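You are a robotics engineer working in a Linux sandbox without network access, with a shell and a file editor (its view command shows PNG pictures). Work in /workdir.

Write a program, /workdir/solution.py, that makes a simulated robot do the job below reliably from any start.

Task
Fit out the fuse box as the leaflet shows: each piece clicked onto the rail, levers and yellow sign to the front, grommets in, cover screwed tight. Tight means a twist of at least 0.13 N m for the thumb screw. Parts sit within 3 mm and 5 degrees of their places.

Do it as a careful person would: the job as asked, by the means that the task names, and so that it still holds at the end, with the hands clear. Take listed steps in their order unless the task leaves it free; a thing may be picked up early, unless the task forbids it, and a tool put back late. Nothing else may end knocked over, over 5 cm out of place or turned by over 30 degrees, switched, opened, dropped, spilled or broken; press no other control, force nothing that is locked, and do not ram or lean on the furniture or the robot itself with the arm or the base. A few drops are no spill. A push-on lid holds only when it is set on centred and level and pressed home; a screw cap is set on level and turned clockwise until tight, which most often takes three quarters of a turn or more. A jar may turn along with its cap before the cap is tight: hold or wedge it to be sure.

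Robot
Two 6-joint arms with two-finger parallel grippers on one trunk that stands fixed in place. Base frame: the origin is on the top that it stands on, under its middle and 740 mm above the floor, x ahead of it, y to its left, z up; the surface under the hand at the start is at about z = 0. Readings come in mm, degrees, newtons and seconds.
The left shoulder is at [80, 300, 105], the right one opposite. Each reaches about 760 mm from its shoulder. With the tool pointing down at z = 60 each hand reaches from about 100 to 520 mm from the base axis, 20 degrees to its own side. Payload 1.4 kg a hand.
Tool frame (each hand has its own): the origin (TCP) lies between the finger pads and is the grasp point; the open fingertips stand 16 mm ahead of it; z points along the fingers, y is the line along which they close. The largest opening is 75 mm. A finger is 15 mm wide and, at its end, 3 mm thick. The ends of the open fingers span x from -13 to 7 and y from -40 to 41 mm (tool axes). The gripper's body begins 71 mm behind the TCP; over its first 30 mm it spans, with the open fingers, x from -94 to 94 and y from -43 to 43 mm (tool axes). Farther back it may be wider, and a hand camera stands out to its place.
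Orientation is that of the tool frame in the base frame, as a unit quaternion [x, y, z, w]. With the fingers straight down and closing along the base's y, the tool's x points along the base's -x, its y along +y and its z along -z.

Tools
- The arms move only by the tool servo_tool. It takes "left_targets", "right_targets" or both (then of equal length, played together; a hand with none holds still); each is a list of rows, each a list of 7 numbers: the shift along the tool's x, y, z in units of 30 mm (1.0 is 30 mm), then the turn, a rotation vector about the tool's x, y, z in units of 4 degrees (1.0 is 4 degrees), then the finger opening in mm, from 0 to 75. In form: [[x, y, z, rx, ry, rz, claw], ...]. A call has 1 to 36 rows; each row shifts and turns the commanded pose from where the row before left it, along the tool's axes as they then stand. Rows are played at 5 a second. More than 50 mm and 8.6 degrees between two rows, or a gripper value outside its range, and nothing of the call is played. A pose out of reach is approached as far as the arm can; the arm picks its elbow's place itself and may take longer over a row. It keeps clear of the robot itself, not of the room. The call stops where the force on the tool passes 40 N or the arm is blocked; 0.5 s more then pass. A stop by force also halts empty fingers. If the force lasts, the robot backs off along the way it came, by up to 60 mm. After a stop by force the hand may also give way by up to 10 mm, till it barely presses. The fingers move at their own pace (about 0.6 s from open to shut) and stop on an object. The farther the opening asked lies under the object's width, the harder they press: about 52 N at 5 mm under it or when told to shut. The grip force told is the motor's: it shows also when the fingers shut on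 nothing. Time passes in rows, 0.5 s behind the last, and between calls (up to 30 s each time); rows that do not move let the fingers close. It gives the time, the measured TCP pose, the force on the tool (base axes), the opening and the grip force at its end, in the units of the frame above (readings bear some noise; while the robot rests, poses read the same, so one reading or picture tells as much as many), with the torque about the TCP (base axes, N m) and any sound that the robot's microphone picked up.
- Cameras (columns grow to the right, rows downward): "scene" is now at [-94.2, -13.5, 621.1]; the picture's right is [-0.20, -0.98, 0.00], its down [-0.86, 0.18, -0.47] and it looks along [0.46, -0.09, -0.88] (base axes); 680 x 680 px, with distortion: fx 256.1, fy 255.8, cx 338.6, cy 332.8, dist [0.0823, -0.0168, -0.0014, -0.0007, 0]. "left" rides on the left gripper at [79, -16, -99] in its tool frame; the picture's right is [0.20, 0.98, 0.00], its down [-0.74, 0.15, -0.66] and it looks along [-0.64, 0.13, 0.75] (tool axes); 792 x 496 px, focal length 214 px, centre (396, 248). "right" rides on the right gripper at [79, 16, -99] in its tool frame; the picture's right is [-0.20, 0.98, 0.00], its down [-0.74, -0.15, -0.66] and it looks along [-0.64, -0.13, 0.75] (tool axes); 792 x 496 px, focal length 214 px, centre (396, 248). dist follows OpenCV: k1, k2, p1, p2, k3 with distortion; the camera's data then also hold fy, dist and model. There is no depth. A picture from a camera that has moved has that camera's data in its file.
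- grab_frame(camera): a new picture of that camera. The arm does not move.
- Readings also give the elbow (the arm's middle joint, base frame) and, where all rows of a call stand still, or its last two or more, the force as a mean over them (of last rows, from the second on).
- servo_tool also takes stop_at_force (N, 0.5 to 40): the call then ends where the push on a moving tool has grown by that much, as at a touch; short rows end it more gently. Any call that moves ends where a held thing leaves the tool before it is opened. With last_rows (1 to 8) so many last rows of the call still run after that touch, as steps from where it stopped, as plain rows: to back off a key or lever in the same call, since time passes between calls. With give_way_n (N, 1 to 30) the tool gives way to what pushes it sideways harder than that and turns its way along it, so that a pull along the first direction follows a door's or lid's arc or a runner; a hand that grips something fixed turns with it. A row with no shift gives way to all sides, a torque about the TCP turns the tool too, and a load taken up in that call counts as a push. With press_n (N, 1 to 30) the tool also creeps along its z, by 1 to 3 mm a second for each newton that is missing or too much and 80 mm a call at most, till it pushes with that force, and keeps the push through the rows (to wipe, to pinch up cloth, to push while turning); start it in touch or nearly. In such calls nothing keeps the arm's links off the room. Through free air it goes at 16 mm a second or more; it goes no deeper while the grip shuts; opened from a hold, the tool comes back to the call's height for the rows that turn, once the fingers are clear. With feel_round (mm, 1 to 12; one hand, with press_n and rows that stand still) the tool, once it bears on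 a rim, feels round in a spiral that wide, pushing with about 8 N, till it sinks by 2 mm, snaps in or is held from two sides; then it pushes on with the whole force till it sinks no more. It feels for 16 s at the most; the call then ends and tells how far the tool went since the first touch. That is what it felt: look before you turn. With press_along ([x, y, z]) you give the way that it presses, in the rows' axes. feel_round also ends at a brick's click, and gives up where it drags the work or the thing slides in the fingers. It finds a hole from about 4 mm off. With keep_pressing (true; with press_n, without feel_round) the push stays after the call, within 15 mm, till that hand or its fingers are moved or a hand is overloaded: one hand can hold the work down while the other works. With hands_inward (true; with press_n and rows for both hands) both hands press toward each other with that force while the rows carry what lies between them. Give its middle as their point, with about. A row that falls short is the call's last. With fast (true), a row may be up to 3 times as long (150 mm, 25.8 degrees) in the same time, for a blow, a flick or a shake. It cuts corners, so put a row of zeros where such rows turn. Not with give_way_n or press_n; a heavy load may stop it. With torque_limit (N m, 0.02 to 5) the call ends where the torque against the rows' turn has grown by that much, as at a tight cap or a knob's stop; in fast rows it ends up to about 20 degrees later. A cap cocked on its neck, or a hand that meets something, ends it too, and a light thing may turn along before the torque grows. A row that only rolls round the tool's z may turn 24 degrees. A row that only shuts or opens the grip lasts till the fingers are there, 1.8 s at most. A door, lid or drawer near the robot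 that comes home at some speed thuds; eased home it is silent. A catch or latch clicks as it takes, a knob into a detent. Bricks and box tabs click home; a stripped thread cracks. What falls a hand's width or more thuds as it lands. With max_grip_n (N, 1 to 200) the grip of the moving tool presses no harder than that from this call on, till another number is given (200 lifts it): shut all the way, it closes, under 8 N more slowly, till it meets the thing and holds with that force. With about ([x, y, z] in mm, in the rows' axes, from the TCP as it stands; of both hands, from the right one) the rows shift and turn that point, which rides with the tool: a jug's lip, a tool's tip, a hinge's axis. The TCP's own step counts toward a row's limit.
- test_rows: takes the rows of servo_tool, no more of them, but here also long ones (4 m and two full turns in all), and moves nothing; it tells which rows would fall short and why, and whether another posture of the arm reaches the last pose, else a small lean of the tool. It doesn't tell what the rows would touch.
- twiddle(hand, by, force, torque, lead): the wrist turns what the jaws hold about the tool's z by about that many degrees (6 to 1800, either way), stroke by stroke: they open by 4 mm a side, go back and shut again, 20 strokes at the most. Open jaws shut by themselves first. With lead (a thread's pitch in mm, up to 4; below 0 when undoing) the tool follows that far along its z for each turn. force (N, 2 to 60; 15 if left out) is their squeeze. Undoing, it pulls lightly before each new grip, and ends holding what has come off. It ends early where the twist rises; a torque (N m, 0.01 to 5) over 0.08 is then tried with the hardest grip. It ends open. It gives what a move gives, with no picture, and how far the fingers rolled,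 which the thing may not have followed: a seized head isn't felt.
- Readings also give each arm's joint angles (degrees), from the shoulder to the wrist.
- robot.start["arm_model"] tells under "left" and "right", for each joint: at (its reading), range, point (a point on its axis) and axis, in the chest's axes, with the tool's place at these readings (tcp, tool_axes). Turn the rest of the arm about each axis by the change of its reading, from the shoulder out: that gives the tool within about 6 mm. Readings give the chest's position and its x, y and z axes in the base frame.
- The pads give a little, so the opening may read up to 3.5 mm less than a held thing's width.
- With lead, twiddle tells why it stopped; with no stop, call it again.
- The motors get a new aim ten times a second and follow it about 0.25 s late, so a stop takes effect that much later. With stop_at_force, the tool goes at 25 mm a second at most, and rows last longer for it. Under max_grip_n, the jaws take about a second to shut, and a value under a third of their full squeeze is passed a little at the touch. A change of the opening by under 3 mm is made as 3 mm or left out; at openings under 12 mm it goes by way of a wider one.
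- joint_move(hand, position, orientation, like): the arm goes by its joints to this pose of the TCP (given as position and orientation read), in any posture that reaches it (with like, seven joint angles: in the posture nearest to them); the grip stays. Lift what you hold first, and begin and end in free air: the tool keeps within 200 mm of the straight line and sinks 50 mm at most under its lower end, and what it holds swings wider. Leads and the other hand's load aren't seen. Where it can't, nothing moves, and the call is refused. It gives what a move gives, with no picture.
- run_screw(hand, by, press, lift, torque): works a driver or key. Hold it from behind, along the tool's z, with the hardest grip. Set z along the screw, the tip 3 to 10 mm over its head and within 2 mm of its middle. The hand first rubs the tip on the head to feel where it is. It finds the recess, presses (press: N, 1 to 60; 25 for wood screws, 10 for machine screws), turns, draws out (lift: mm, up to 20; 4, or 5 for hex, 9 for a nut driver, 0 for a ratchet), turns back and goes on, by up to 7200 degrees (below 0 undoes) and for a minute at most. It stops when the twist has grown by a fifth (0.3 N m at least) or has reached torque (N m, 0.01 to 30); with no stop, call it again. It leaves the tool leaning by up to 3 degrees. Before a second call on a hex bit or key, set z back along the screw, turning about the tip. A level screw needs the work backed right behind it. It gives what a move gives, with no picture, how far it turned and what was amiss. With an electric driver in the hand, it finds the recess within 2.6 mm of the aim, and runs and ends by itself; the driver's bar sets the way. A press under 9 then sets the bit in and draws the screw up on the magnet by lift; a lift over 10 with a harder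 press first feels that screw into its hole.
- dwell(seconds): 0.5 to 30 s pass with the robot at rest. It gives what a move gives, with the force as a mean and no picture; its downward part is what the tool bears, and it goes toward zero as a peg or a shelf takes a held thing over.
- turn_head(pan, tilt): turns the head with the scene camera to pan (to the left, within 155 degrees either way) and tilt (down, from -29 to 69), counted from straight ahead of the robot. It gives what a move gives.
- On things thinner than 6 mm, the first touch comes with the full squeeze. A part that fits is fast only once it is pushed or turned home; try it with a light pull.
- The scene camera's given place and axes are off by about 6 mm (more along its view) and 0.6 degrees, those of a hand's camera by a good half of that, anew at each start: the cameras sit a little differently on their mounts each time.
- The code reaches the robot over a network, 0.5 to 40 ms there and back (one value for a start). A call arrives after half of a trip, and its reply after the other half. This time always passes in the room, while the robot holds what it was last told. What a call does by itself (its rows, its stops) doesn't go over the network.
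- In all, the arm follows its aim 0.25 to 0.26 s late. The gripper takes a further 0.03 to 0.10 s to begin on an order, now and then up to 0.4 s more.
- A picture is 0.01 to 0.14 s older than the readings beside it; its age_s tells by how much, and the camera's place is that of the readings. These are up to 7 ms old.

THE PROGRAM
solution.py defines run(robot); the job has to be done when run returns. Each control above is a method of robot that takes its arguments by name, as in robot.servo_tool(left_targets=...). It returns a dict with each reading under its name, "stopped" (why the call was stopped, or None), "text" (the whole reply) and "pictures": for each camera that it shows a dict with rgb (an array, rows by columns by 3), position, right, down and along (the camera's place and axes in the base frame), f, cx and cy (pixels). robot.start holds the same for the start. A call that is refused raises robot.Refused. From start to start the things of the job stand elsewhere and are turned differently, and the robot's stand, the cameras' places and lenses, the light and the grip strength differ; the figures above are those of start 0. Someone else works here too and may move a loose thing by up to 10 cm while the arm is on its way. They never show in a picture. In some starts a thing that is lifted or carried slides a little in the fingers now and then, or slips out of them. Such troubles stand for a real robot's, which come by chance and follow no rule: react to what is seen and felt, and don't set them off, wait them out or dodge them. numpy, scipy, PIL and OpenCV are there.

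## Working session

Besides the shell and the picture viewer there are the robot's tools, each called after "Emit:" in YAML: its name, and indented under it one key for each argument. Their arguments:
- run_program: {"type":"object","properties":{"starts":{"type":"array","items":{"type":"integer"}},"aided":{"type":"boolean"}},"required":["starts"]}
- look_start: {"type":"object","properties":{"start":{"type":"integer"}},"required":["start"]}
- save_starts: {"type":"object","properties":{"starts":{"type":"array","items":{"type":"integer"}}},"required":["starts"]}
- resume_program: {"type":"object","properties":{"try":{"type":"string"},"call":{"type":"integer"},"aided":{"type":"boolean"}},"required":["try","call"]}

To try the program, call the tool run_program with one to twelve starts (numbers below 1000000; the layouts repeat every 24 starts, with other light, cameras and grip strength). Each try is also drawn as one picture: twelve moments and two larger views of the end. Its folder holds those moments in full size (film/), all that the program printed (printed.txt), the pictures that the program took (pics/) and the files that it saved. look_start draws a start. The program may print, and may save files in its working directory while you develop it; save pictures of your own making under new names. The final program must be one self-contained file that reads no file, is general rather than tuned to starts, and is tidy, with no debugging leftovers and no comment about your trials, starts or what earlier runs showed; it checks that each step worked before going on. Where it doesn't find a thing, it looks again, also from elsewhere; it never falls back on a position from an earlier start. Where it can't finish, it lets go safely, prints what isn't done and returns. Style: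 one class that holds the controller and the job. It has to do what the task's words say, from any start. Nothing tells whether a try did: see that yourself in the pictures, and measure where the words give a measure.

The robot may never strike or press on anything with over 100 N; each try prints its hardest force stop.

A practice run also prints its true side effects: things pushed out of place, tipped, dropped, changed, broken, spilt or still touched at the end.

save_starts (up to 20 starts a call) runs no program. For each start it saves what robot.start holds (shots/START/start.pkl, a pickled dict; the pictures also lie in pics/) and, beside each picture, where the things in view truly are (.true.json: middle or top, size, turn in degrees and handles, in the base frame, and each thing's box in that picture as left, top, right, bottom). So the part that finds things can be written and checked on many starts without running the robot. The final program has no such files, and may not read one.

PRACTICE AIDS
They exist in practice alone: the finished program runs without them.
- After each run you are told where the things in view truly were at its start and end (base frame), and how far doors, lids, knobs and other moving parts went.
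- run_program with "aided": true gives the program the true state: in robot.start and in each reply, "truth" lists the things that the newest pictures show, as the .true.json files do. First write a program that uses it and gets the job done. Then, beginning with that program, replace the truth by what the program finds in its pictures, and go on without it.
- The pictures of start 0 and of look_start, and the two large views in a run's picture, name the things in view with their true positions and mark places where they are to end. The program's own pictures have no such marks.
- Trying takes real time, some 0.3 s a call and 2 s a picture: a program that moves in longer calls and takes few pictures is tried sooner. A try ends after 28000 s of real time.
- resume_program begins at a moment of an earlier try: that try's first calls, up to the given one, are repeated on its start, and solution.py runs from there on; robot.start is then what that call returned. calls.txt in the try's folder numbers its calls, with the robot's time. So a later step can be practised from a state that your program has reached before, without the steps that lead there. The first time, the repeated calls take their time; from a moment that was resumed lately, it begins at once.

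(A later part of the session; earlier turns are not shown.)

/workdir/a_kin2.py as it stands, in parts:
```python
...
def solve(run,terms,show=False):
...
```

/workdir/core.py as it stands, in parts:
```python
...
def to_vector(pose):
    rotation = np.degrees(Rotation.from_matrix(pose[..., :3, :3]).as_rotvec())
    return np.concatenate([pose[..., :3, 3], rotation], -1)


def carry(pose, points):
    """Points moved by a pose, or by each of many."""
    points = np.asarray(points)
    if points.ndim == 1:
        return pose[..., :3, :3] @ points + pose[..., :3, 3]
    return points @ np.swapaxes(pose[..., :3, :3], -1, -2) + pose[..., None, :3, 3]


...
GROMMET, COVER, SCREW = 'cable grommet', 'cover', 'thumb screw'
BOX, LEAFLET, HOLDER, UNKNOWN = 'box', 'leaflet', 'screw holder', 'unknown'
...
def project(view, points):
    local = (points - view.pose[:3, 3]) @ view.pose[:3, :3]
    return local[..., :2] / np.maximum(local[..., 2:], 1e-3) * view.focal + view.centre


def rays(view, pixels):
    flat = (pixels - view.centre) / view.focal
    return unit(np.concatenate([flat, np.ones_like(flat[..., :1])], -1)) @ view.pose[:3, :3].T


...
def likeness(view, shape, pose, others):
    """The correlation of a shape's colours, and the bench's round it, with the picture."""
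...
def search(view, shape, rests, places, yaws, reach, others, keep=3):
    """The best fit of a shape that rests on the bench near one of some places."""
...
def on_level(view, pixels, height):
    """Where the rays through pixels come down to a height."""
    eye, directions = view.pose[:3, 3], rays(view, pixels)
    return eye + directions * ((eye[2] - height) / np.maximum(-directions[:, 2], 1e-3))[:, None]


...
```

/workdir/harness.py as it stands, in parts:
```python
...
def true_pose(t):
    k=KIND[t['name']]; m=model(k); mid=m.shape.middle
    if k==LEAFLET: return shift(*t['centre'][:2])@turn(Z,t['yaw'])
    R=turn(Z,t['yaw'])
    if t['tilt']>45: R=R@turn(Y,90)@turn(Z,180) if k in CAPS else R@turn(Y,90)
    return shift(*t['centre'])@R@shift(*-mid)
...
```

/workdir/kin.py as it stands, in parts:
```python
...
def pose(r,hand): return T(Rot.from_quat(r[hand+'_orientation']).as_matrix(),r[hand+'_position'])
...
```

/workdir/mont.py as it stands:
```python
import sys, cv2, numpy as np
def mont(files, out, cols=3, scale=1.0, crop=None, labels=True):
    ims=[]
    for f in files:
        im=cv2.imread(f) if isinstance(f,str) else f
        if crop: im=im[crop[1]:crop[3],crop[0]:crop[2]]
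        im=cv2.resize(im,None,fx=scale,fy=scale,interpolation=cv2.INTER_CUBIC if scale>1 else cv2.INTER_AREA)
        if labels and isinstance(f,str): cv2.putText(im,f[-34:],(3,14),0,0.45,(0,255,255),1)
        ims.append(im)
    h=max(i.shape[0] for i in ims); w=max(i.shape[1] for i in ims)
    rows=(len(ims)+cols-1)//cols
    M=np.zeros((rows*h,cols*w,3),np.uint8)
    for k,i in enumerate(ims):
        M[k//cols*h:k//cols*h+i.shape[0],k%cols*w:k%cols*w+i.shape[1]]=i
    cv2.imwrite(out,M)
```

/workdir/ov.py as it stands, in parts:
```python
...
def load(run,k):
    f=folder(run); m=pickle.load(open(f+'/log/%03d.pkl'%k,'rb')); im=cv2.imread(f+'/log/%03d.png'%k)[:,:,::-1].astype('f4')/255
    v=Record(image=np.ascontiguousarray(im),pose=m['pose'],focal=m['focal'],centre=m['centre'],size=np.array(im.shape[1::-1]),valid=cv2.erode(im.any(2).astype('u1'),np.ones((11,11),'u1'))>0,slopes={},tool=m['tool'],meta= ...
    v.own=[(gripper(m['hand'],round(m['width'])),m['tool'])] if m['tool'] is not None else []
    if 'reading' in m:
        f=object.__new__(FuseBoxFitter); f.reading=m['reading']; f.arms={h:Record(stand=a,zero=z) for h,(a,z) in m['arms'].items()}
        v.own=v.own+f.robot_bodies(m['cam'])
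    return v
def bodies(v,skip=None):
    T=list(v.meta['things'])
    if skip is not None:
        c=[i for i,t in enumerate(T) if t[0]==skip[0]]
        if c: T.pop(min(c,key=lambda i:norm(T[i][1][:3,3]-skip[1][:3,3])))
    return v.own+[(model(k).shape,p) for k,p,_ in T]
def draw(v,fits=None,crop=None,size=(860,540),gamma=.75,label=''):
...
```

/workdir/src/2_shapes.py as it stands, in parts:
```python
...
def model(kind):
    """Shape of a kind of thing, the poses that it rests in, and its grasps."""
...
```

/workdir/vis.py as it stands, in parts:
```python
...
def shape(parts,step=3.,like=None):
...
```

```bash
cd /workdir && ls runs/023_start12 && cut -c1-210 runs/023_start12/printed.txt | head -90
```

```text
calls.txt
film
film.png
log
pics
printed.txt
solution.py
state_stock.pkl
22 t31 #9 box 0.82 n280 [-1.  -5.7 -4.   0.2  0.   0.4]
24 t36 #10 box 0.88 n440 [-2.9  5.7  3.7  0.3  0.  -0.2]
26 t38 #11 box 0.80 n187 [-0.3 -0.2 -0.7 -0.3  0.2 -0.2]
28 t42 #12 box 0.91 n259 [ 1.1  0.8  0.4  0.3  0.1 -0.3]
30 t46 #13 box 0.87 n528 [ 1.7 -1.  -1.6 -0.4 -0.3 -0. ]
32 t49 #14 box 0.82 n547 [ 0.8  0.3 -0.1  0.  -0.6  0.1]
34 t54 #15 box 0.81 n504 [ 1.   0.4  0.4  0.3  0.  -0.4]
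36 t58 #16 box 0.65 n169 [-0.1 -0.5 -1.2 -0.2 -0.3 -0.3]
38 t60 #17 box 0.86 n421 [ 1.  -0.7 -1.3 -0.2 -0.5 -0.1]
41 t70 #18 id [282.1  -8. ] 240 -> cover | cabl 0.46/108/0.45/0.4 cove 0.85/483/0.92/1.0
41 t70 #18 id [ 183.4 -115.9] 218 -> screw holder | thum 0.59/72/0.22/0.4 scre 0.44/67/0.40/0.7 scre 0.46/66/0.33/0.7
41 t70   stand 0.13/12/0.17
41 t70 #18 id [ 346.1 -106.5] 208 -> cable grommet | purp 0.40/22/0.45/0.2 cabl 0.70/185/0.81/1.0
41 t70   stand 0.13/12/0.17
41 t70 #18 id [ 135.2 -129.1] 104 -> cable grommet | cabl 0.68/141/0.72/1.0 thum 0.56/85/-0.01/0.7
41 t70   stand 0.13/12/0.17
41 t70 #18 id [ 201.7 -121.8] 41 -> None | thum 0.51/59/0.19/0.8
41 t70   stand 0.13/12/0.17
41 t70 #18 id [395.6 418.9] 20 -> green lighting trip | red  0.51/9/0.63/1.0 red  0.69/29/0.83/1.0 gree 0.74/44/0.87/1.0 thum 0.59/44/0.15/1.0
41 t70   stand 0.13/12/0.17
43 t88 #19 id [ 46.1 735.8] 192 -> orange cooker trip | oran 0.99/248/0.91/1.0
43 t88 #19 id [370.9 652.3] 189 -> green lighting trip | gree 0.85/167/0.93/1.0 thum 0.52/51/0.06/0.5
43 t88 #19 id [235.6 588.1] 177 -> blue heater trip | blue 0.90/258/0.93/0.6 thum 0.52/52/-0.01/0.3
43 t88 #19 id [175.1 658.4] 135 -> purple ring trip | purp 0.98/201/0.94/1.0
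43 t88 #19 id [ 79.7 528.2] 113 -> red isolator | red  0.98/271/0.76/1.0 oran 0.52/128/0.75/0.6
43 t88 #19 id [345.9 576.6] 98 -> blanking piece | blan 0.99/236/0.96/1.0
43 t88 #19 id [180.7 774.4] 97 -> purple ring trip | red  0.73/22/0.79/1.0 red  0.97/31/0.87/1.0 purp 1.00/31/0.89/1.0 thum 0.47/25/0.82/0.9
45 t106 #20 see green lighting trip True 0.87 moved [ 0.4 -1.3 -0.5  0.   0.4  0.3] facing 9.2 
45 t106 #20 id [405.5 776.2] 320 -> yellow trip switch | yell 0.93/345/0.91/1.0 thum 0.47/53/-0.33/0.4
45 t106 #20 id [517.3 560.1] 70 -> None | 
45 t106 #20 id [600.8 555.2] 63 -> None | purp 0.47/38/0.74/1.0 cabl 0.46/40/0.59/0.4
47 t116 #21 see green lighting trip True 0.99 moved [ 0.6  0.2  1.4  0.3  0.  -0.1] facing 10.6 
47 t116 #21 id [513.4 560.9] 98 -> None | purp 0.44/63/0.67/0.7
47 t116 #21 id [606.6 555.2] 89 -> None | purp 0.47/43/0.78/1.0
47 t116 #21 id [558.7 561.2] 13 -> None | 
49 t127 #22 see green lighting trip True 0.88 moved [ -0.7  -2.6   1.6   0.   -0.4 179.8] facing 1.9 
49 t127 #22 see blanking piece True 0.96 moved [-0.4  1.9  1.9 -0.3 -0.2 -0. ] facing 0.0 
49 t127 #22 id [492.6 560.9] 56 -> None | 
49 t127 #22 id [606.1 553. ] 44 -> None | 
49 t127 #22 id [549.2 561.4] 26 -> None | 
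51 t140 #23 id [591.7 128.1] 137 -> None | 
51 t140 #23 id [624.3 190.2] 71 -> None | 
53 t146 #24 id [502.8 133.5] 93 -> None | 
53 t146 #24 id [606.1 139.4] 71 -> None | 
53 t146 #24 id [625.9 198.4] 41 -> None | 
53 t146 #24 id [553.4 133.8] 22 -> None | 
53 t146 #24 id [459.3 132. ] 14 -> None | 
55 t160 #25 id [497.1 136.6] 73 -> None | 
55 t160 #25 id [622. 155.] 67 -> None | 
55 t160 #25 id [564.4 136.8] 44 -> None | 
57 t172 #26 id [491.7 135.8] 154 -> None | 
57 t172 #26 id [624.4 155.4] 112 -> None | 
57 t172 #26 id [562.1 135.8] 103 -> None | 
57 t172 #26 id [629.4 209.9] 46 -> None | 
59 t183 #27 id [513.4 136.3] 51 -> None | 
59 t183 #27 id [586.1 137.1] 35 -> None | red  0.63/7/0.17/0.0 red  0.43/31/0.62/1.0 purp 0.78/25/0.51/0.0 blan 0.61/41/0.61/1.0
59 t183 #27 id [629.2  58.4] 15 -> None | 
61 t191 #28 see cable grommet True 0.77 moved [ 0.8  0.9  0.2  0.5  0.1 -0.6] facing 0.0 
61 t191 #28 id [600.3 100.7] 163 -> None | 
63 t198 #29 id [488.  131.4] 112 -> None | 
63 t198 #29 id [599.4 134.7] 113 -> None | 
63 t198 #29 id [627.6 189.8] 45 -> None | 
63 t198 #29 id [543.3 131.9] 42 -> None | 
63 t198 #29 id [628.8 250. ] 24 -> None | 
65 t212 #30 see screw holder True 0.39 moved [ 0.7  1.6  0.1  0.   0.  -0.2] facing 0.0 
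65 t212 #30 see cable grommet True 0.85 moved [-1.4  2.1 -0.1  0.  -0.  -0.4] facing 0.0 
65 t212   stand 0.80/82/0.43
65 t212   stand 0.18/17/0.39
65 t212 #30 id [-87.6 -70.9] 93 -> cable grommet | cabl 0.66/57/0.80/0.4
65 t212   stand 0.18/17/0.39
65 t212 #30 id [ 197.7 -119.8] 71 -> None | 
65 t212   stand 0.18/17/0.39
65 t212 #30 id [-76.6 -70.3] 52 -> None | 
65 t212   stand 0.18/17/0.39
67 t223 #31 see cable grommet True 0.76 moved [ 1.8 -3.3 -0.4  0.   0.1  0. ] facing 0.0 
67 t223 #31 see thumb screw True 0.79 moved [-2.  -3.2 -1.5  0.1 -0.   0.1] facing 0.0 
67 t223 #31 id [ 201.3 -121.1] 179 -> None | thum 0.62/39/0.03/0.6
67 t223 #31 id [ 349.8 -100.2] 92 -> cable grommet | cabl 0.66/151/0.88/1.0
69 t232 #32 see screw holder True 0.40 moved [-0.1  0.7 -0.2 -0.  -0.  -2.2] facing 0.0 
69 t232 #32 see thumb screw True 0.73 moved [ 0.7  1.6  0.6  0.   0.  -0.1] facing 0.0 
69 t232 #32 see cable grommet False 0.11 moved [ 0.  0.  0. -0. -0. -0.] facing 0.0 
69 t232   stand 0.19/17/0.23
69 t232 #32 id [ 139.6 -123.5] 153 -> None | cabl 0.75/193/0.47/0.9
69 t232   stand 0.19/17/0.23
69 t232 #32 id [ 201.2 -121.8] 130 -> None | thum 0.52/59/0.12/0.8
69 t232   stand 0.19/17/0.23
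71 t240 #33 see screw holder True 0.59 moved [-0.9  2.6 -0.1 -0.4  0.1 -0.9] facing 0.0 
71 t240 #33 see thumb screw True 0.85 moved [ 1.  -0.1  0.2 -0.   0.2  0.1] facing 0.0 
71 t240 #33 see cable grommet True 0.76 moved [-1.2 -0.8 -0.5  0.1 -0.   0.8] facing 0.0 
71 t240   stand 0.10/9/-0.07
```

View /workdir/start0/pics/000_scene.png

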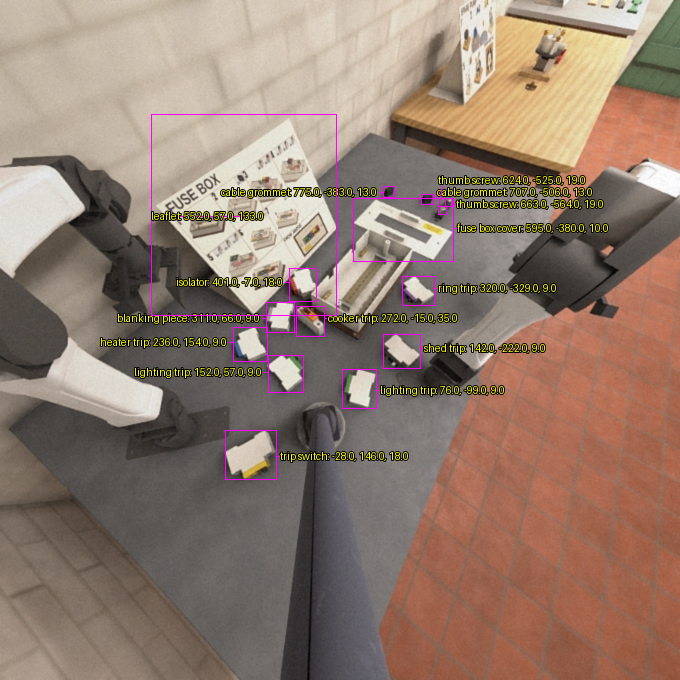

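```bash
cd /workdir && cat > t_leaf.py <<'E'
import sys
from ov import *
ims=[]
for k in map(int,sys.argv[2].split(',')):
    v=load(sys.argv[1],k); L=[(a,p) for a,p,_ in v.meta['things'] if a==LEAFLET]
    ims.append(draw(v,fits=L,size=(792,496)))
mont(ims,'v/a.png',2)
E
python t_leaf.py 23:12 21,24,26,28
```

```text
(no output)
```

View /workdir/v/a.png

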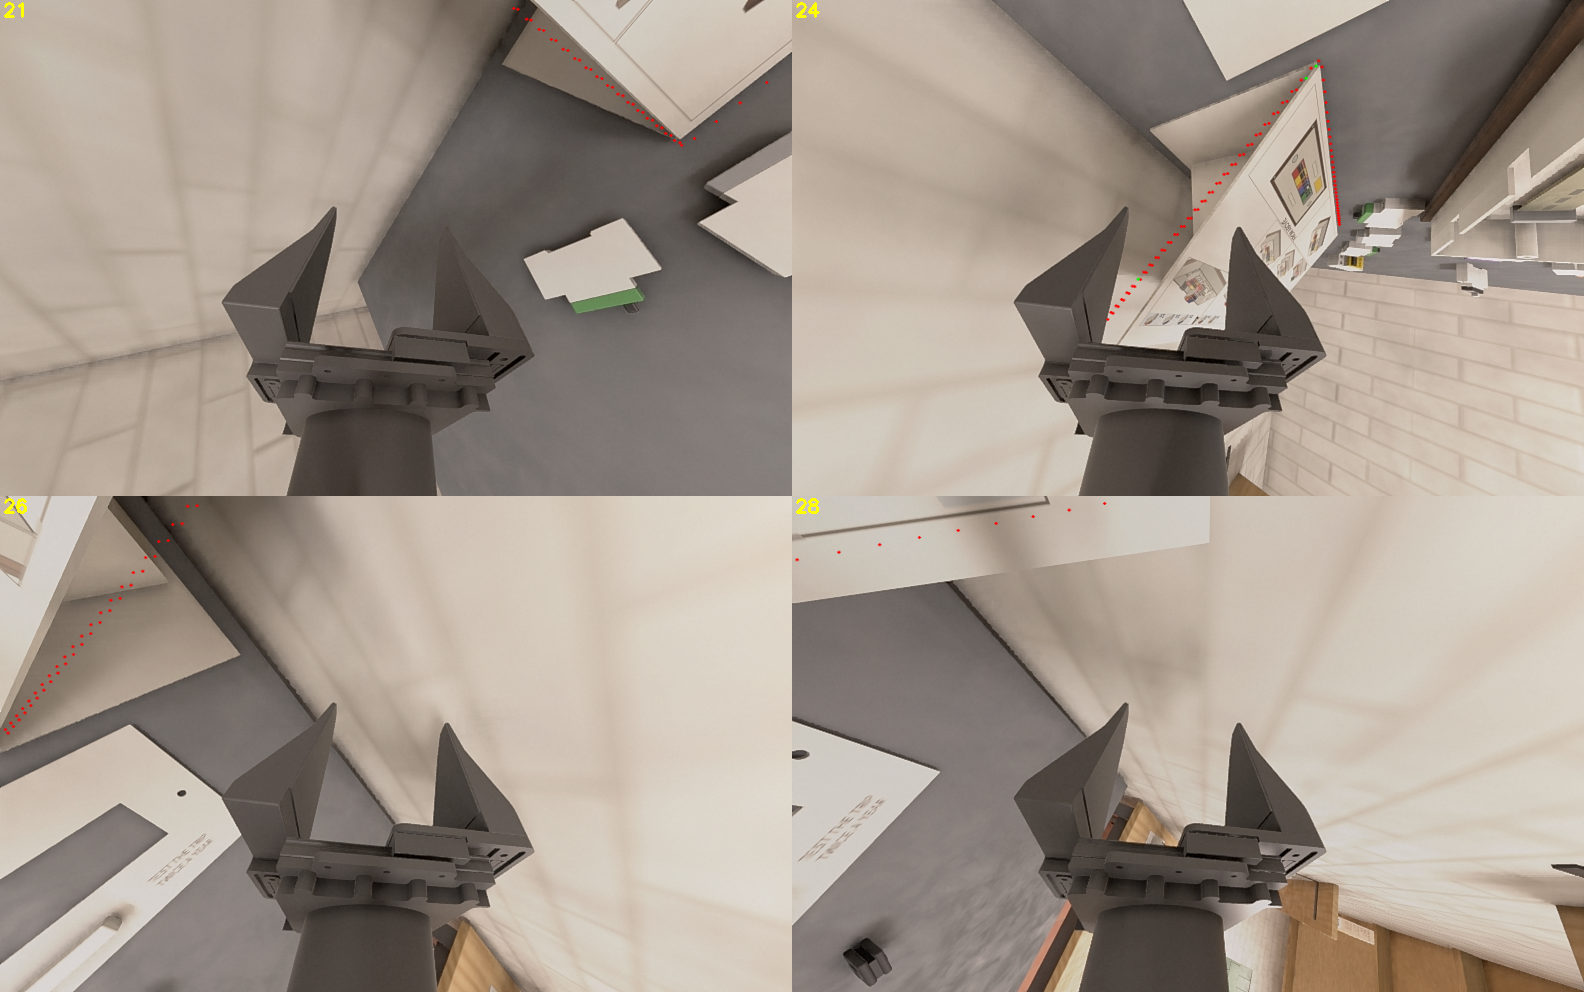

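```bash
cd /workdir && python - <<'E'
import json,glob
for n in range(24):
    seen={}
    for c in ('scene','left','right'):
        for t in json.load(open('shots/%d/pics/000_%s.true.json'%(n,c)))['things']:
            if t['name']=='leaflet': seen=t
    print(n,{k:v for k,v in seen.items() if k not in('box','name')})
E
python t_leaf.py 23:12 9,10,11,12,13,14,15,16
```

```text
0 {'centre': [552.0, 57.0, 133.0], 'size': [420.0, 193.0, 265.0], 'yaw': -45.0, 'tilt': 0, 'foot_top_z': [0.0, 265.0]}
1 {'centre': [579.0, 400.0, 133.0], 'size': [420.0, 193.0, 265.0], 'yaw': -90.0, 'tilt': 0, 'foot_top_z': [0.0, 265.0]}
2 {'centre': [490.0, 384.0, 133.0], 'size': [420.0, 193.0, 265.0], 'yaw': -88.0, 'tilt': 0, 'foot_top_z': [0.0, 265.0]}
3 {'centre': [579.0, 400.0, 133.0], 'size': [420.0, 193.0, 265.0], 'yaw': -90.0, 'tilt': 0, 'foot_top_z': [0.0, 265.0]}
4 {'centre': [579.0, 400.0, 133.0], 'size': [420.0, 193.0, 265.0], 'yaw': -90.0, 'tilt': 0, 'foot_top_z': [0.0, 265.0]}
5 {'centre': [568.0, -314.0, 133.0], 'size': [420.0, 193.0, 265.0], 'yaw': -92.0, 'tilt': 0, 'foot_top_z': [0.0, 265.0]}
6 {'centre': [579.0, 415.0, 133.0], 'size': [420.0, 193.0, 265.0], 'yaw': -90.0, 'tilt': 0, 'foot_top_z': [0.0, 265.0]}
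7 {'centre': [585.0, 392.0, 133.0], 'size': [420.0, 193.0, 265.0], 'yaw': -89.0, 'tilt': 0, 'foot_top_z': [0.0, 265.0]}
8 {'centre': [565.0, 381.0, 133.0], 'size': [420.0, 193.0, 265.0], 'yaw': -89.0, 'tilt': 0, 'foot_top_z': [0.0, 265.0]}
9 {'centre': [579.0, 400.0, 133.0], 'size': [420.0, 193.0, 265.0], 'yaw': -90.0, 'tilt': 0, 'foot_top_z': [0.0, 265.0]}
10 {'centre': [529.0, 350.0, 133.0], 'size': [420.0, 193.0, 265.0], 'yaw': -90.0, 'tilt': 0, 'foot_top_z': [0.0, 265.0]}
11 {'centre': [579.0, 400.0, 133.0], 'size': [420.0, 193.0, 265.0], 'yaw': -90.0, 'tilt': 0, 'foot_top_z': [0.0, 265.0]}
12 {'centre': [529.0, 350.0, 133.0], 'size': [420.0, 193.0, 265.0], 'yaw': -90.0, 'tilt': 0, 'foot_top_z': [0.0, 265.0]}
13 {'centre': [579.0, 400.0, 133.0], 'size': [420.0, 193.0, 265.0], 'yaw': -90.0, 'tilt': 0, 'foot_top_z': [0.0, 265.0]}
14 {'centre': [579.0, 400.0, 133.0], 'size': [420.0, 193.0, 265.0], 'yaw': -90.0, 'tilt': 0, 'foot_top_z': [0.0, 265.0]}
15 {'centre': [584.0, 374.0, 133.0], 'size': [420.0, 193.0, 265.0], 'yaw': -91.0, 'tilt': 0, 'foot_top_z': [0.0, 265.0]}
16 {'centre': [585.0, 384.0, 133.0], 'size': [420.0, 193.0, 265.0], 'yaw': -91.0, 'tilt': 0, 'foot_top_z': [0.0, 265.0]}
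17 {'centre': [530.0, 331.0, 133.0], 'size': [420.0, 193.0, 265.0], 'yaw': -92.0, 'tilt': 0, 'foot_top_z': [0.0, 265.0]}
18 {'centre': [577.0, 413.0, 133.0], 'size': [420.0, 193.0, 265.0], 'yaw': -89.0, 'tilt': 0, 'foot_top_z': [0.0, 265.0]}
19 {'centre': [579.0, 400.0, 133.0], 'size': [420.0, 193.0, 265.0], 'yaw': -90.0, 'tilt': 0, 'foot_top_z': [0.0, 265.0]}
20 {'centre': [584.0, 394.0, 133.0], 'size': [420.0, 193.0, 265.0], 'yaw': -89.0, 'tilt': 0, 'foot_top_z': [0.0, 265.0]}
21 {'centre': [580.0, 407.0, 133.0], 'size': [420.0, 193.0, 265.0], 'yaw': -88.0, 'tilt': 0, 'foot_top_z': [0.0, 265.0]}
22 {'centre': [568.0, 396.0, 133.0], 'size': [420.0, 193.0, 265.0], 'yaw': -89.0, 'tilt': 0, 'foot_top_z': [0.0, 265.0]}
23 {'centre': [579.0, 400.0, 133.0], 'size': [420.0, 193.0, 265.0], 'yaw': -90.0, 'tilt': 0, 'foot_top_z': [0.0, 265.0]}
```

View /workdir/v/a.png

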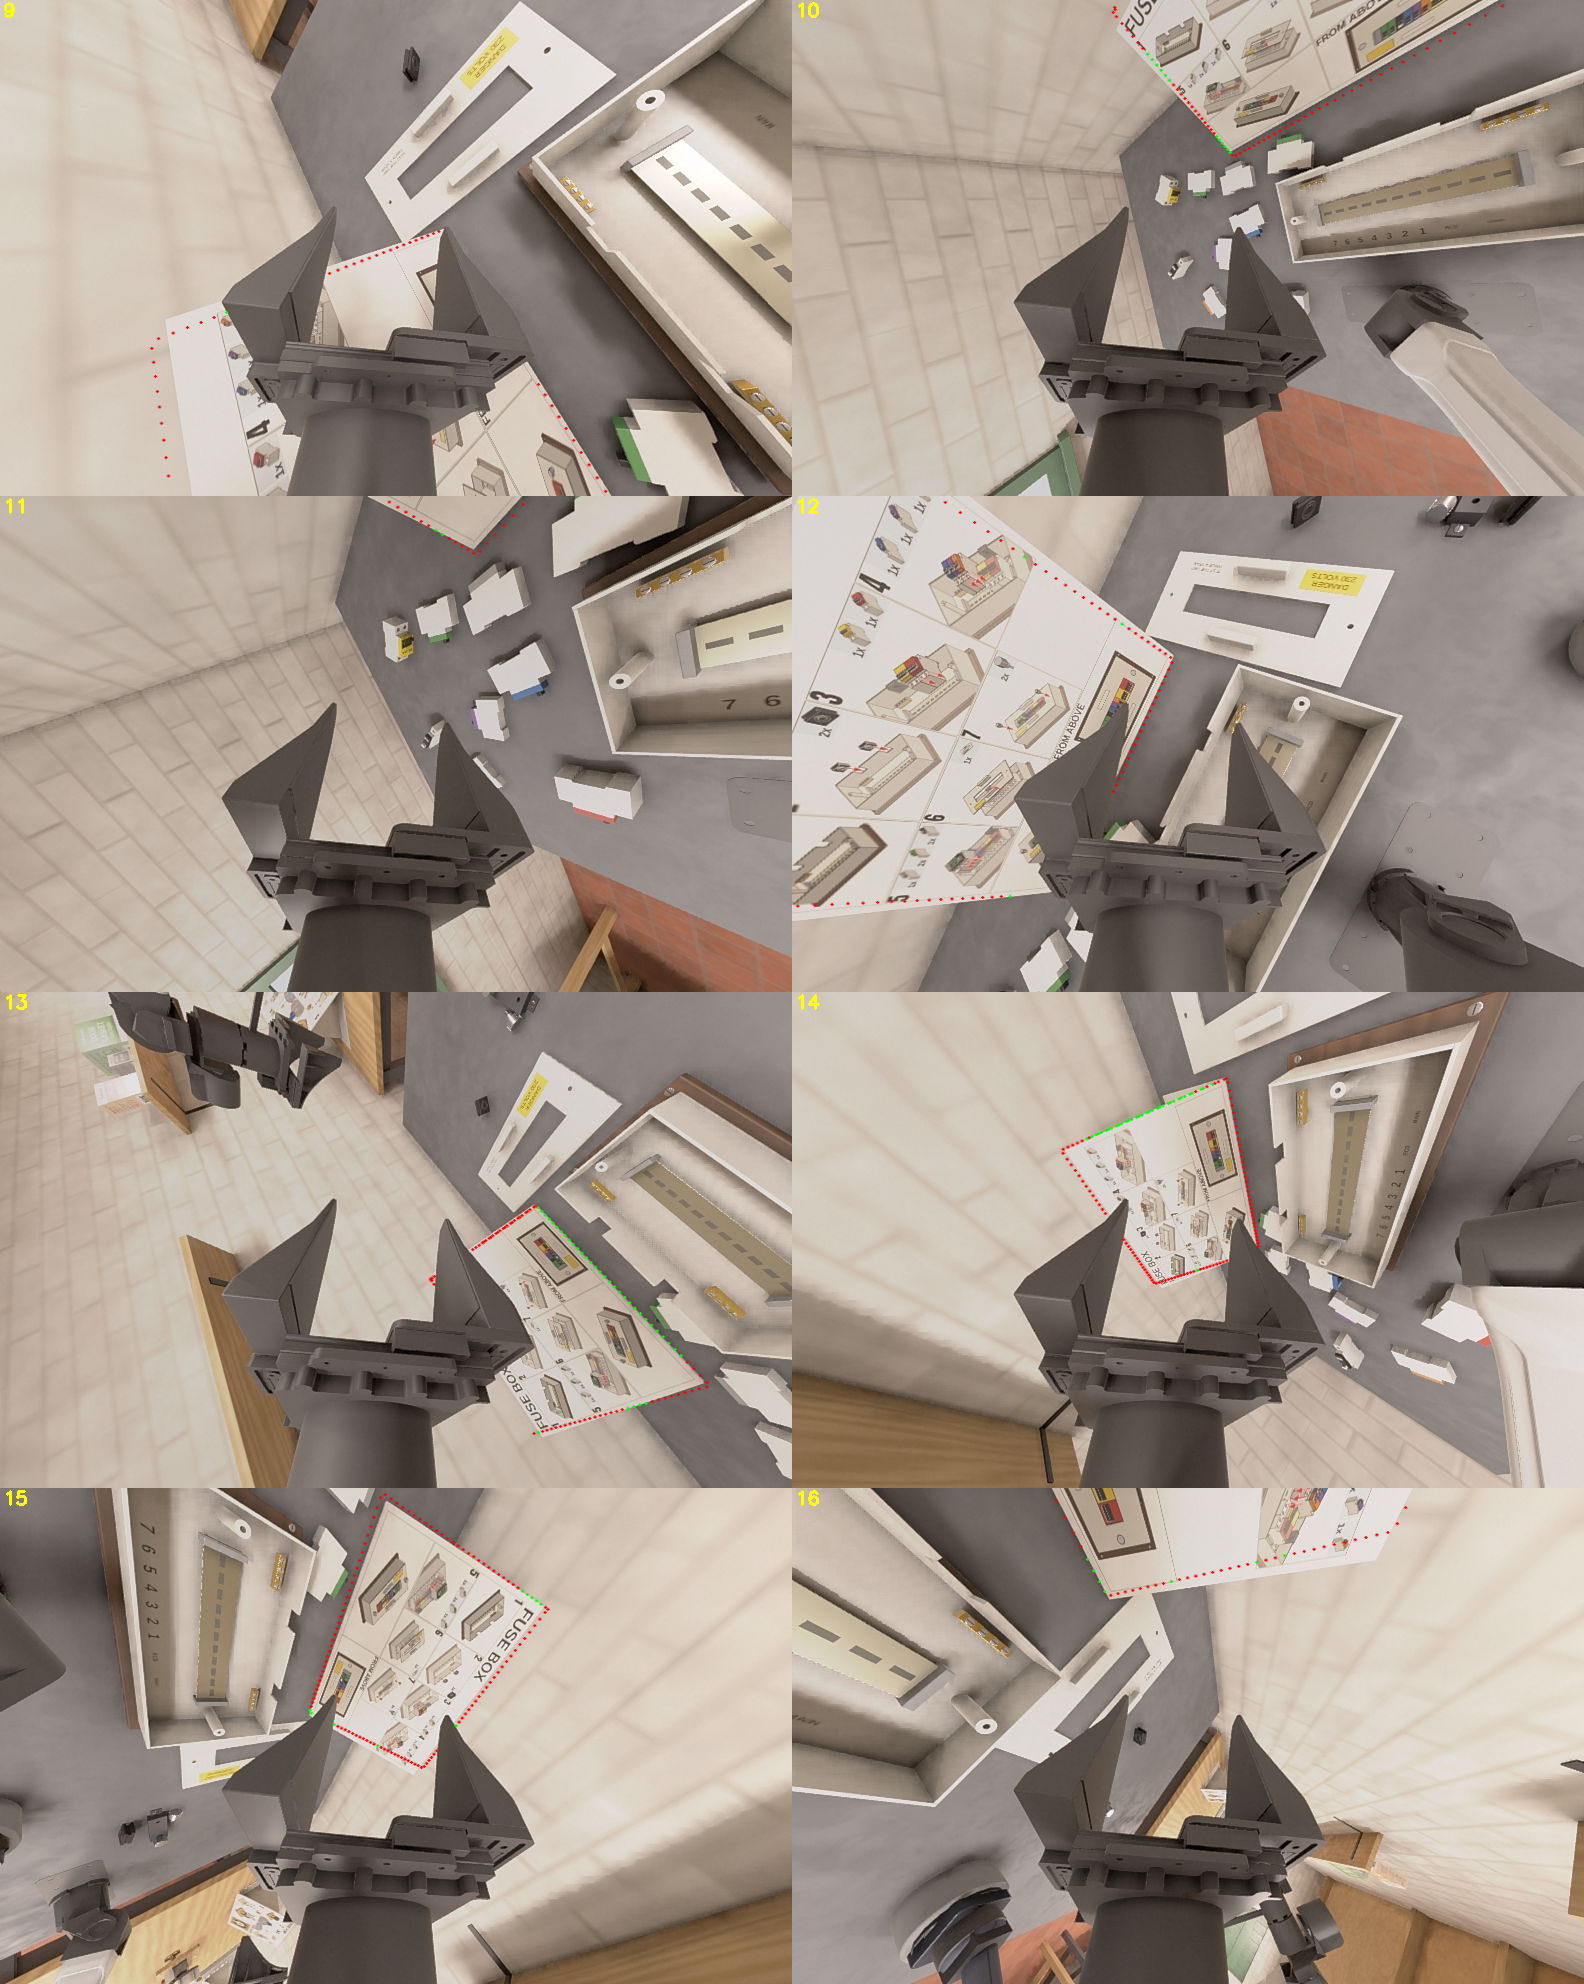

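```bash
cd /workdir && python - <<'E'
from ov import *
np.set_printoptions(precision=1,suppress=True)
V={k:load('23:12',k) for k in (9,10,11,12,13,14,15,16,21,24,26)}
L=[p for a,p,_ in V[9].meta['things'] if a==LEAFLET][0]; print(to_vector(L))
def tri(obs):
    A=np.zeros((3,3));b=np.zeros(3)
    for k,u in obs:
        v=V[k]; d=rays(v,np.array([u],float))[0]; M=np.eye(3)-np.outer(d,d); A+=M;b+=M@v.pose[:3,3]
    p=np.linalg.solve(A,b); return carry(inv(L),p),[ (project(V[k],p)-u).round(0) for k,u in obs]
print('top right',tri([(9,(165,319)),(14,(268,158)),(16,(588,74))]))
print('bottom right',tri([(12,(382,161)),(14,(437,85)),(16,(318,111)),(24,(527,63)),(13,(537,213))]))
print('bottom left',tri([(10,(441,155)),(11,(473,55)),(21,(680,139)),(13,(708,394)),(15,(383,5))]))
for k,u in ((26,(239,159)),(24,(358,130)),(21,(503,64))): print(k,carry(inv(L),on_level(V[k],np.array([u],float),2)))
print('strut',tri([(26,(167,86)),(24,(400,168))]))
for k,u in ((26,(167,86)),(24,(400,168)),(26,(65,104))): print(k,carry(inv(L),on_level(V[k],np.array([u],float),3)))
E
```

```text
[532.5 351.6   0.    0.    0.  -89. ]
top right (array([212.7,  49.9, 268.4]), [array([-12.,   0.]), array([ 3., -1.]), array([-0., -2.])])
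bottom right (array([210.7, -98.4,   1.7]), [array([-0.,  1.]), array([-2.,  0.]), array([-3., -2.]), array([ 4., -4.]), array([-2., -0.])])
bottom left (array([-209.7,  -93. ,    1.8]), [array([-0., -0.]), array([2., 1.]), array([-1.,  4.]), array([-2., -1.]), array([1., 1.])])
26 [[215.7  94.    2. ]]
24 [[211.2  97.5   2. ]]
21 [[-205.6  100.1    2. ]]
strut (array([135.9,  80.4,  14.2]), [array([-3., -2.]), array([-1., -1.])])
26 [[132.2  85.1   3. ]]
24 [[119.4  92.5   3. ]]
26 [[130.6  10.9   3. ]]
```

```bash
cd /workdir && python - <<'E'
from harness import *
for n in range(24):
    seen={}
    for c in ('scene','left','right'):
        for t in json.load(open('shots/%d/pics/000_%s.true.json'%(n,c)))['things']: seen[tuple(t['centre'])]=t
    L=[true_pose(t) for t in seen.values() if t['name']=='leaflet'][0]
    P=np.array([carry(inv(L),np.array(t['centre'])) for t in seen.values() if t['name']!='leaflet'])
    print(n,len(P),P.min(0)[:2],P.max(0)[:2], [ (t['centre'],t['tilt']) for t in seen.values() if t['name']=='thumb screw'])
E
python ov.py 23:20 4,5,6,1 none 2>/dev/null || python - <<'E'
from ov import *
mont([draw(load('23:20',k),size=(560,560)) for k in (1,2,3,4,5,6)],'v/a.png',3)
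E
```

```text
0 14 [-473.1 -487.2] [ 517.6 -152. ] [([624.0, -525.0, 19.0], 0), ([663.0, -564.0, 19.0], 0)]
1 14 [-455. -505.] [ 517. -117.] [([220.0, -63.0, 19.0], 0), ([220.0, -117.0, 19.0], 0)]
2 14 [-476.5 -425.2] [496.4  -3.3] [([220.0, -63.0, 19.0], 0), ([220.0, -117.0, 19.0], 0)]
3 14 [-437. -500.] [ 517. -118.] [([220.0, -63.0, 19.0], 0), ([220.0, -117.0, 19.0], 0)]
4 14 [-470. -579.] [519. -43.] [([220.0, -63.0, 19.0], 0), ([220.0, -117.0, 19.0], 0)]
5 14 [-475.1 -460. ] [ 514.8 -142.5] [([220.0, -763.0, 19.0], 0), ([220.0, -817.0, 19.0], 0)]
6 14 [-457. -534.] [532. -37.] [([220.0, -63.0, 19.0], 0), ([220.0, -117.0, 19.0], 0)]
7 14 [-503.3 -570.3] [502.6 -73.8] [([220.0, -63.0, 19.0], 0), ([220.0, -117.0, 19.0], 0)]
8 14 [-499.2 -473.6] [491.9 -77.5] [([220.0, -63.0, 19.0], 0), ([220.0, -117.0, 19.0], 0)]
9 14 [-493. -507.] [ 517. -152.] [([220.0, -63.0, 19.0], 0), ([220.0, -117.0, 19.0], 0)]
10 14 [-464. -506.] [517. -75.] [([170.0, -113.0, 19.0], 0), ([170.0, -167.0, 19.0], 0)]
11 14 [-464. -545.] [517. -87.] [([220.0, -63.0, 19.0], 0), ([220.0, -117.0, 19.0], 0)]
12 14 [-453. -477.] [ 517. -119.] [([194.0, -117.0, 10.0], 91), ([170.0, -167.0, 19.0], 0)]
13 14 [-474. -555.] [ 502. -145.] [([220.0, -63.0, 19.0], 0), ([190.0, -102.0, 10.0], 91)]
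14 14 [-450. -481.] [ 517. -110.] [([220.0, -63.0, 19.0], 0), ([220.0, -117.0, 19.0], 0)]
15 14 [-441.5 -492.8] [ 489.6 -130.8] [([220.0, -63.0, 19.0], 0), ([248.0, -100.0, 10.0], 91)]
16 14 [-508.2 -523.2] [509.8 -54.4] [([220.0, -63.0, 19.0], 0), ([220.0, -117.0, 19.0], 0)]
17 14 [-435.8 -485.6] [510.3 -70.5] [([170.0, -113.0, 19.0], 0), ([170.0, -167.0, 19.0], 0)]
18 14 [-422.3 -577.5] [ 523.7 -130.2] [([301.0, -31.0, 10.0], 91), ([220.0, -117.0, 19.0], 0)]
19 14 [-460. -482.] [517. -86.] [([220.0, -63.0, 19.0], 0), ([220.0, -117.0, 19.0], 0)]
20 14 [-447.4 -524.7] [ 501.8 -132.1] [([92.0, 92.0, 10.0], 91), ([176.0, -115.0, 10.0], 91)]
21 14 [-469.7 -479.7] [512.7 -69.5] [([220.0, -63.0, 19.0], 0), ([220.0, -117.0, 19.0], 0)]
22 14 [-504.7 -553.3] [523.  -46.2] [([220.0, -63.0, 19.0], 0), ([220.0, -117.0, 19.0], 0)]
23 14 [-401. -453.] [ 536. -139.] [([220.0, -63.0, 19.0], 0), ([243.0, -136.0, 10.0], 91)]
```

View /workdir/v/a.png

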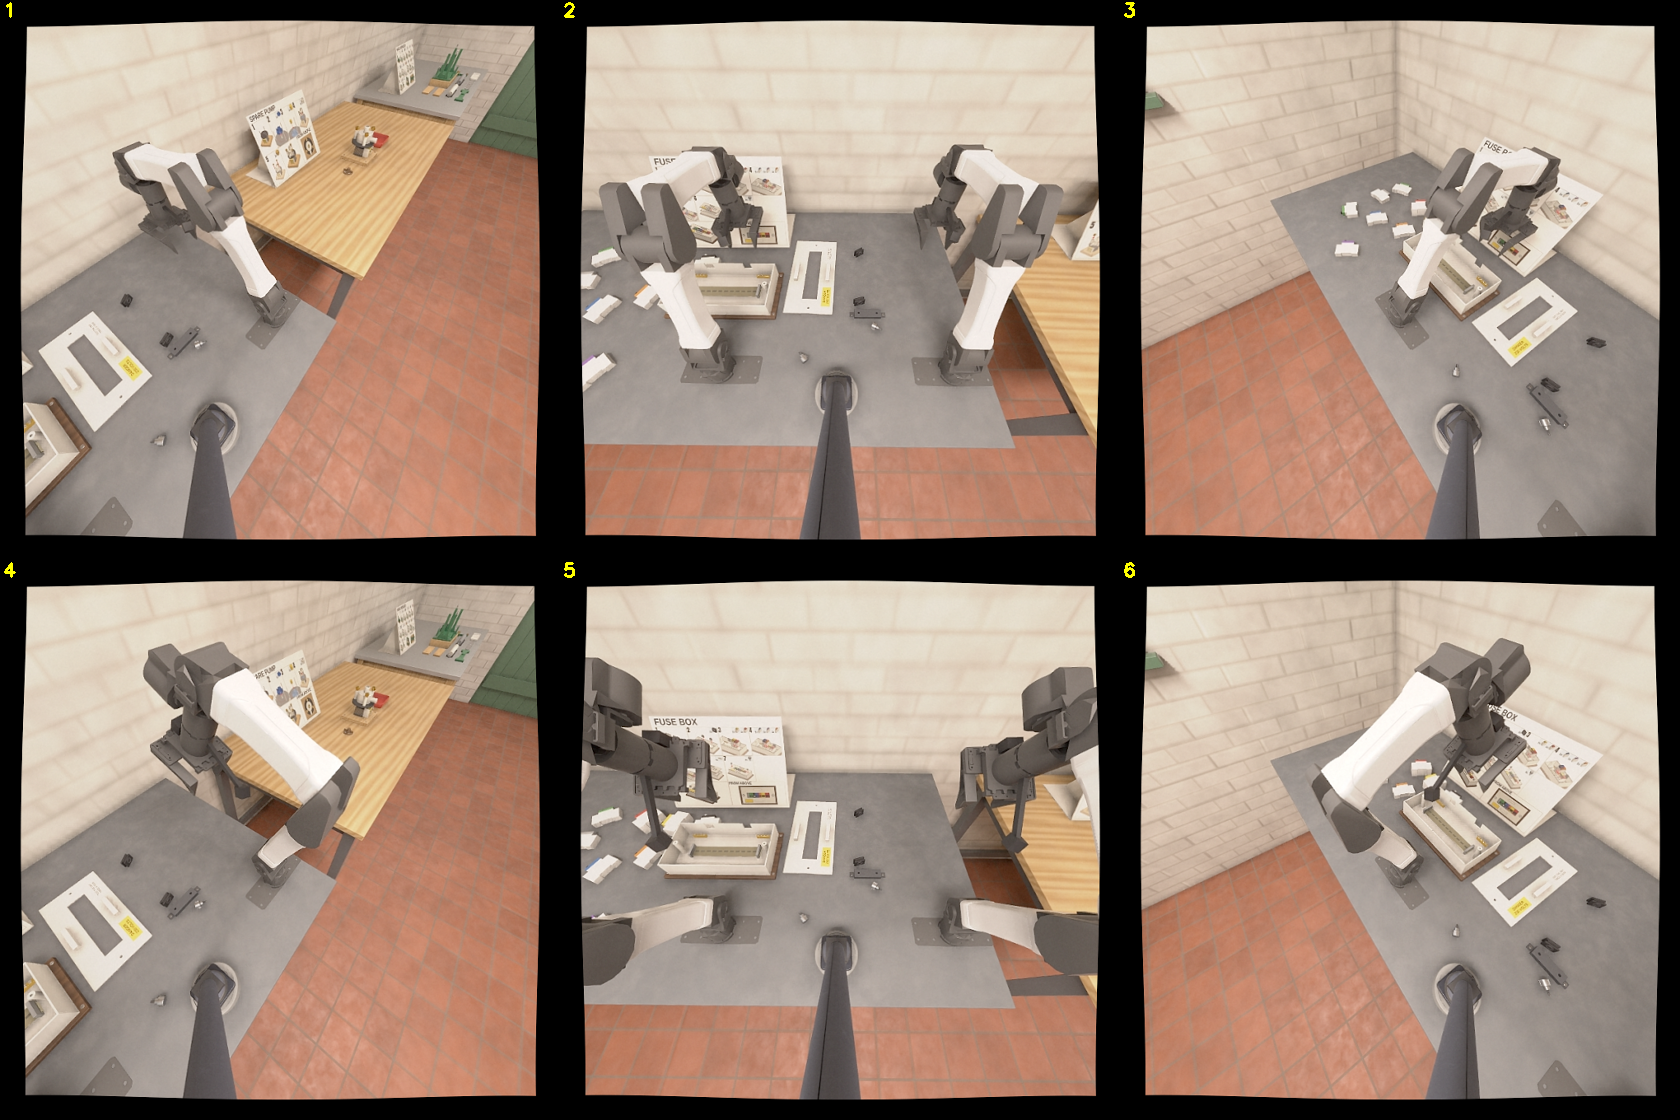

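```bash
cd /workdir && grep -n "id \[" runs/023_start20/printed.txt | cut -c1-200 | head -50; cat > t_scr.py <<'E'
import sys
from ov import *
ims=[]
for run,k,p in (('23:12',18,(200,-120)),('23:12',31,(200,-120)),('23:12',32,(200,-120)),('23:12',33,(200,-120))):
    v=load(run,k); O=bodies(v); m=model(SCREW)
    f=search(v,m.shape,[m.rests[0]],[p],np.arange(0,360,20),35,O)
    print(k,f.support,f.count,likeness(v,m.shape,f.pose,O),carry(f.pose,m.shape.middle),f.pose[:3,2])
    ims+= [draw(v,fits=[(SCREW,f.pose)],crop='auto',size=(800,500))]
mont(ims,'v/a.png',2)
E
python t_scr.py
```

```text
10:40 t64 #18 id [269.6  31.3] 329 -> cover | thum 0.44/51/-0.09/0.2 cove 0.78/427/0.85/1.0
11:40 t64 #18 id [221.9 -64.2] 210 -> None | thum 0.51/76/-0.41/0.2
12:40 t64 #18 id [ 247.  -109.2] 66 -> cable grommet | cabl 0.67/129/0.83/0.8 thum 0.61/98/-0.13/0.7 scre 0.46/54/0.38/0.2
13:40 t64 #18 id [492.3 170.6] 65 -> None | 
14:40 t64 #18 id [ 172.3 -118.4] 51 -> None | thum 0.49/52/-0.45/0.9 scre 0.46/54/0.38/0.0
15:40 t64 #18 id [563.3 163.9] 37 -> None | purp 0.54/42/0.52/0.4
16:40 t64 #18 id [439.9 -76. ] 28 -> None | thum 0.49/77/-0.63/0.9
17:40 t64 #18 id [ 224.  -114.7] 17 -> screw holder | thum 0.75/15/0.00/0.0 scre 0.45/53/0.37/0.9
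20:42 t91 #19 id [271.8 614.2] 139 -> orange cooker trip | oran 1.00/212/0.96/1.0
21:42 t91 #19 id [125.  804.4] 136 -> green lighting trip | gree 0.96/232/0.88/1.0
22:42 t91 #19 id [196.2 691.3] 127 -> blue heater trip | blue 0.98/240/0.96/1.0
23:42 t91 #19 id [360.  564.5] 87 -> yellow trip switch | yell 0.97/263/0.92/1.0 oran 0.51/134/0.73/0.5 thum 0.47/42/-0.32/0.2
24:42 t91 #19 id [290.4 811. ] 56 -> blanking piece | blan 0.98/191/0.94/0.9
25:42 t91 #19 id [404.3 482.3] 53 -> thumb screw | thum 0.55/60/0.44/0.9
26:42 t91 #19 id [369.8 657.1] 54 -> red isolator | red  0.95/170/0.93/0.9 thum 0.46/51/0.17/0.4
27:42 t91 #19 id [411.3 778.6] 48 -> green lighting trip | red  0.59/82/0.72/1.0 gree 0.90/156/0.92/0.9 thum 0.42/49/0.29/0.6
33:44 t111 #20 id [ 166.2 -122.4] 121 -> None | 
36:44 t111 #20 id [439.6 -82.2] 42 -> cable grommet | cabl 0.66/160/0.83/1.0 thum 0.43/49/-0.27/0.2
40:46 t119 #21 id [508.7 170.4] 209 -> None | 
41:46 t119 #21 id [583.4 171.9] 142 -> None | red  0.42/19/0.34/0.2
42:46 t119 #21 id [659.4 178.5] 121 -> None | red  0.61/25/0.55/0.6
43:46 t119 #21 id [725.  191.6] 45 -> None | red  0.52/22/0.57/1.0 purp 0.46/22/0.37/0.9
44:46 t119 #21 id [779.5 197. ] 14 -> None | red  0.54/22/0.61/1.0 purp 0.48/23/0.35/1.0
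46:48 t128 #22 id [508.1 168.4] 201 -> None | purp 0.47/38/0.78/0.7
47:48 t128 #22 id [584.9 169.2] 102 -> None | red  0.55/65/0.67/0.7
48:48 t128 #22 id [684.3 169.1] 77 -> None | red  0.50/62/0.59/0.9 blan 0.56/90/0.53/0.9 blan 0.49/44/0.44/0.5 thum 0.42/31/-0.80/0.2
49:48 t128 #22 id [460.7 150.3] 51 -> None | 
50:48 t128 #22 id [778.6 173.4] 46 -> None | red  0.47/64/0.49/1.0 purp 0.40/46/0.52/0.6 thum 0.48/38/-0.60/0.0
51:48 t128 #22 id [426.7  56.1] 33 -> None | 
52:48 t128 #22 id [635.  168.6] 24 -> None | red  0.50/62/0.59/1.0
53:48 t128 #22 id [729.1 171.5] 18 -> None | red  0.48/62/0.51/1.0 blan 0.56/90/0.53/1.0 blan 0.50/45/0.44/1.0 cabl 0.56/51/0.46/0.2 thum 0.45/26/-0.59/0.1
54:50 t148 #23 id [684.8  92.7] 314 -> None | 
55:50 t148 #23 id [582.4 164.1] 176 -> None | 
56:50 t148 #23 id [661.5 166.4] 131 -> None | 
57:50 t148 #23 id [670.  251.8] 68 -> None | 
58:50 t148 #23 id [476.3 267.4] 45 -> None | 
59:50 t148 #23 id [667.4 313.9] 43 -> None | 
60:50 t148 #23 id [474.3 327.7] 20 -> None | thum 0.47/26/-0.16/0.9
61:50 t148 #23 id [671.9 205.1] 17 -> None | 
62:50 t148 #23 id [673.8 361.7] 14 -> None | 
63:52 t167 #24 id [509.6 165.7] 154 -> None | 
64:52 t167 #24 id [583.6 164.2] 105 -> None | 
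65:52 t167 #24 id [659.1 178.4] 84 -> None | 
66:52 t167 #24 id [668.5 246.2] 51 -> None | 
67:52 t167 #24 id [678.7 297.3] 17 -> None | 
70:54 t178 #25 id [495.4 171.2] 48 -> None | thum 0.42/62/-0.12/0.7
71:54 t178 #25 id [663.8  21.8] 15 -> None | 
72:56 t184 #26 id [639.8 163.8] 127 -> None | 
73:56 t184 #26 id [ 675.2 -152.5] 17 -> None | 
74:56 t184 #26 id [675.2 -80.7] 12 -> None | 
18 0.5296789791367672 60.38340362159146 0.14458860442337232 [ 196.0297602  -121.96743502    9.28735025] [4.13889329e-01 9.10327164e-01 2.79702033e-04]
31 0.5521201583396272 33.679329658717265 -0.0005941317282168485 [ 188.23998189 -112.23827371    9.32800411] [ 9.93324518e-01 -1.15353010e-01 -2.90802068e-04]
32 0.6788981432156921 80.78887904266736 0.5787824587004732 [ 201.92991308 -120.5143267     9.63370675] [0.2159386  0.97640605 0.00132195]
33 0.405807789736655 44.23304908129539 0.3248831779820212 [ 195.45183492 -115.14533973    8.99426131] [ 9.52364002e-01 -3.04963555e-01 -1.94366842e-04]
```

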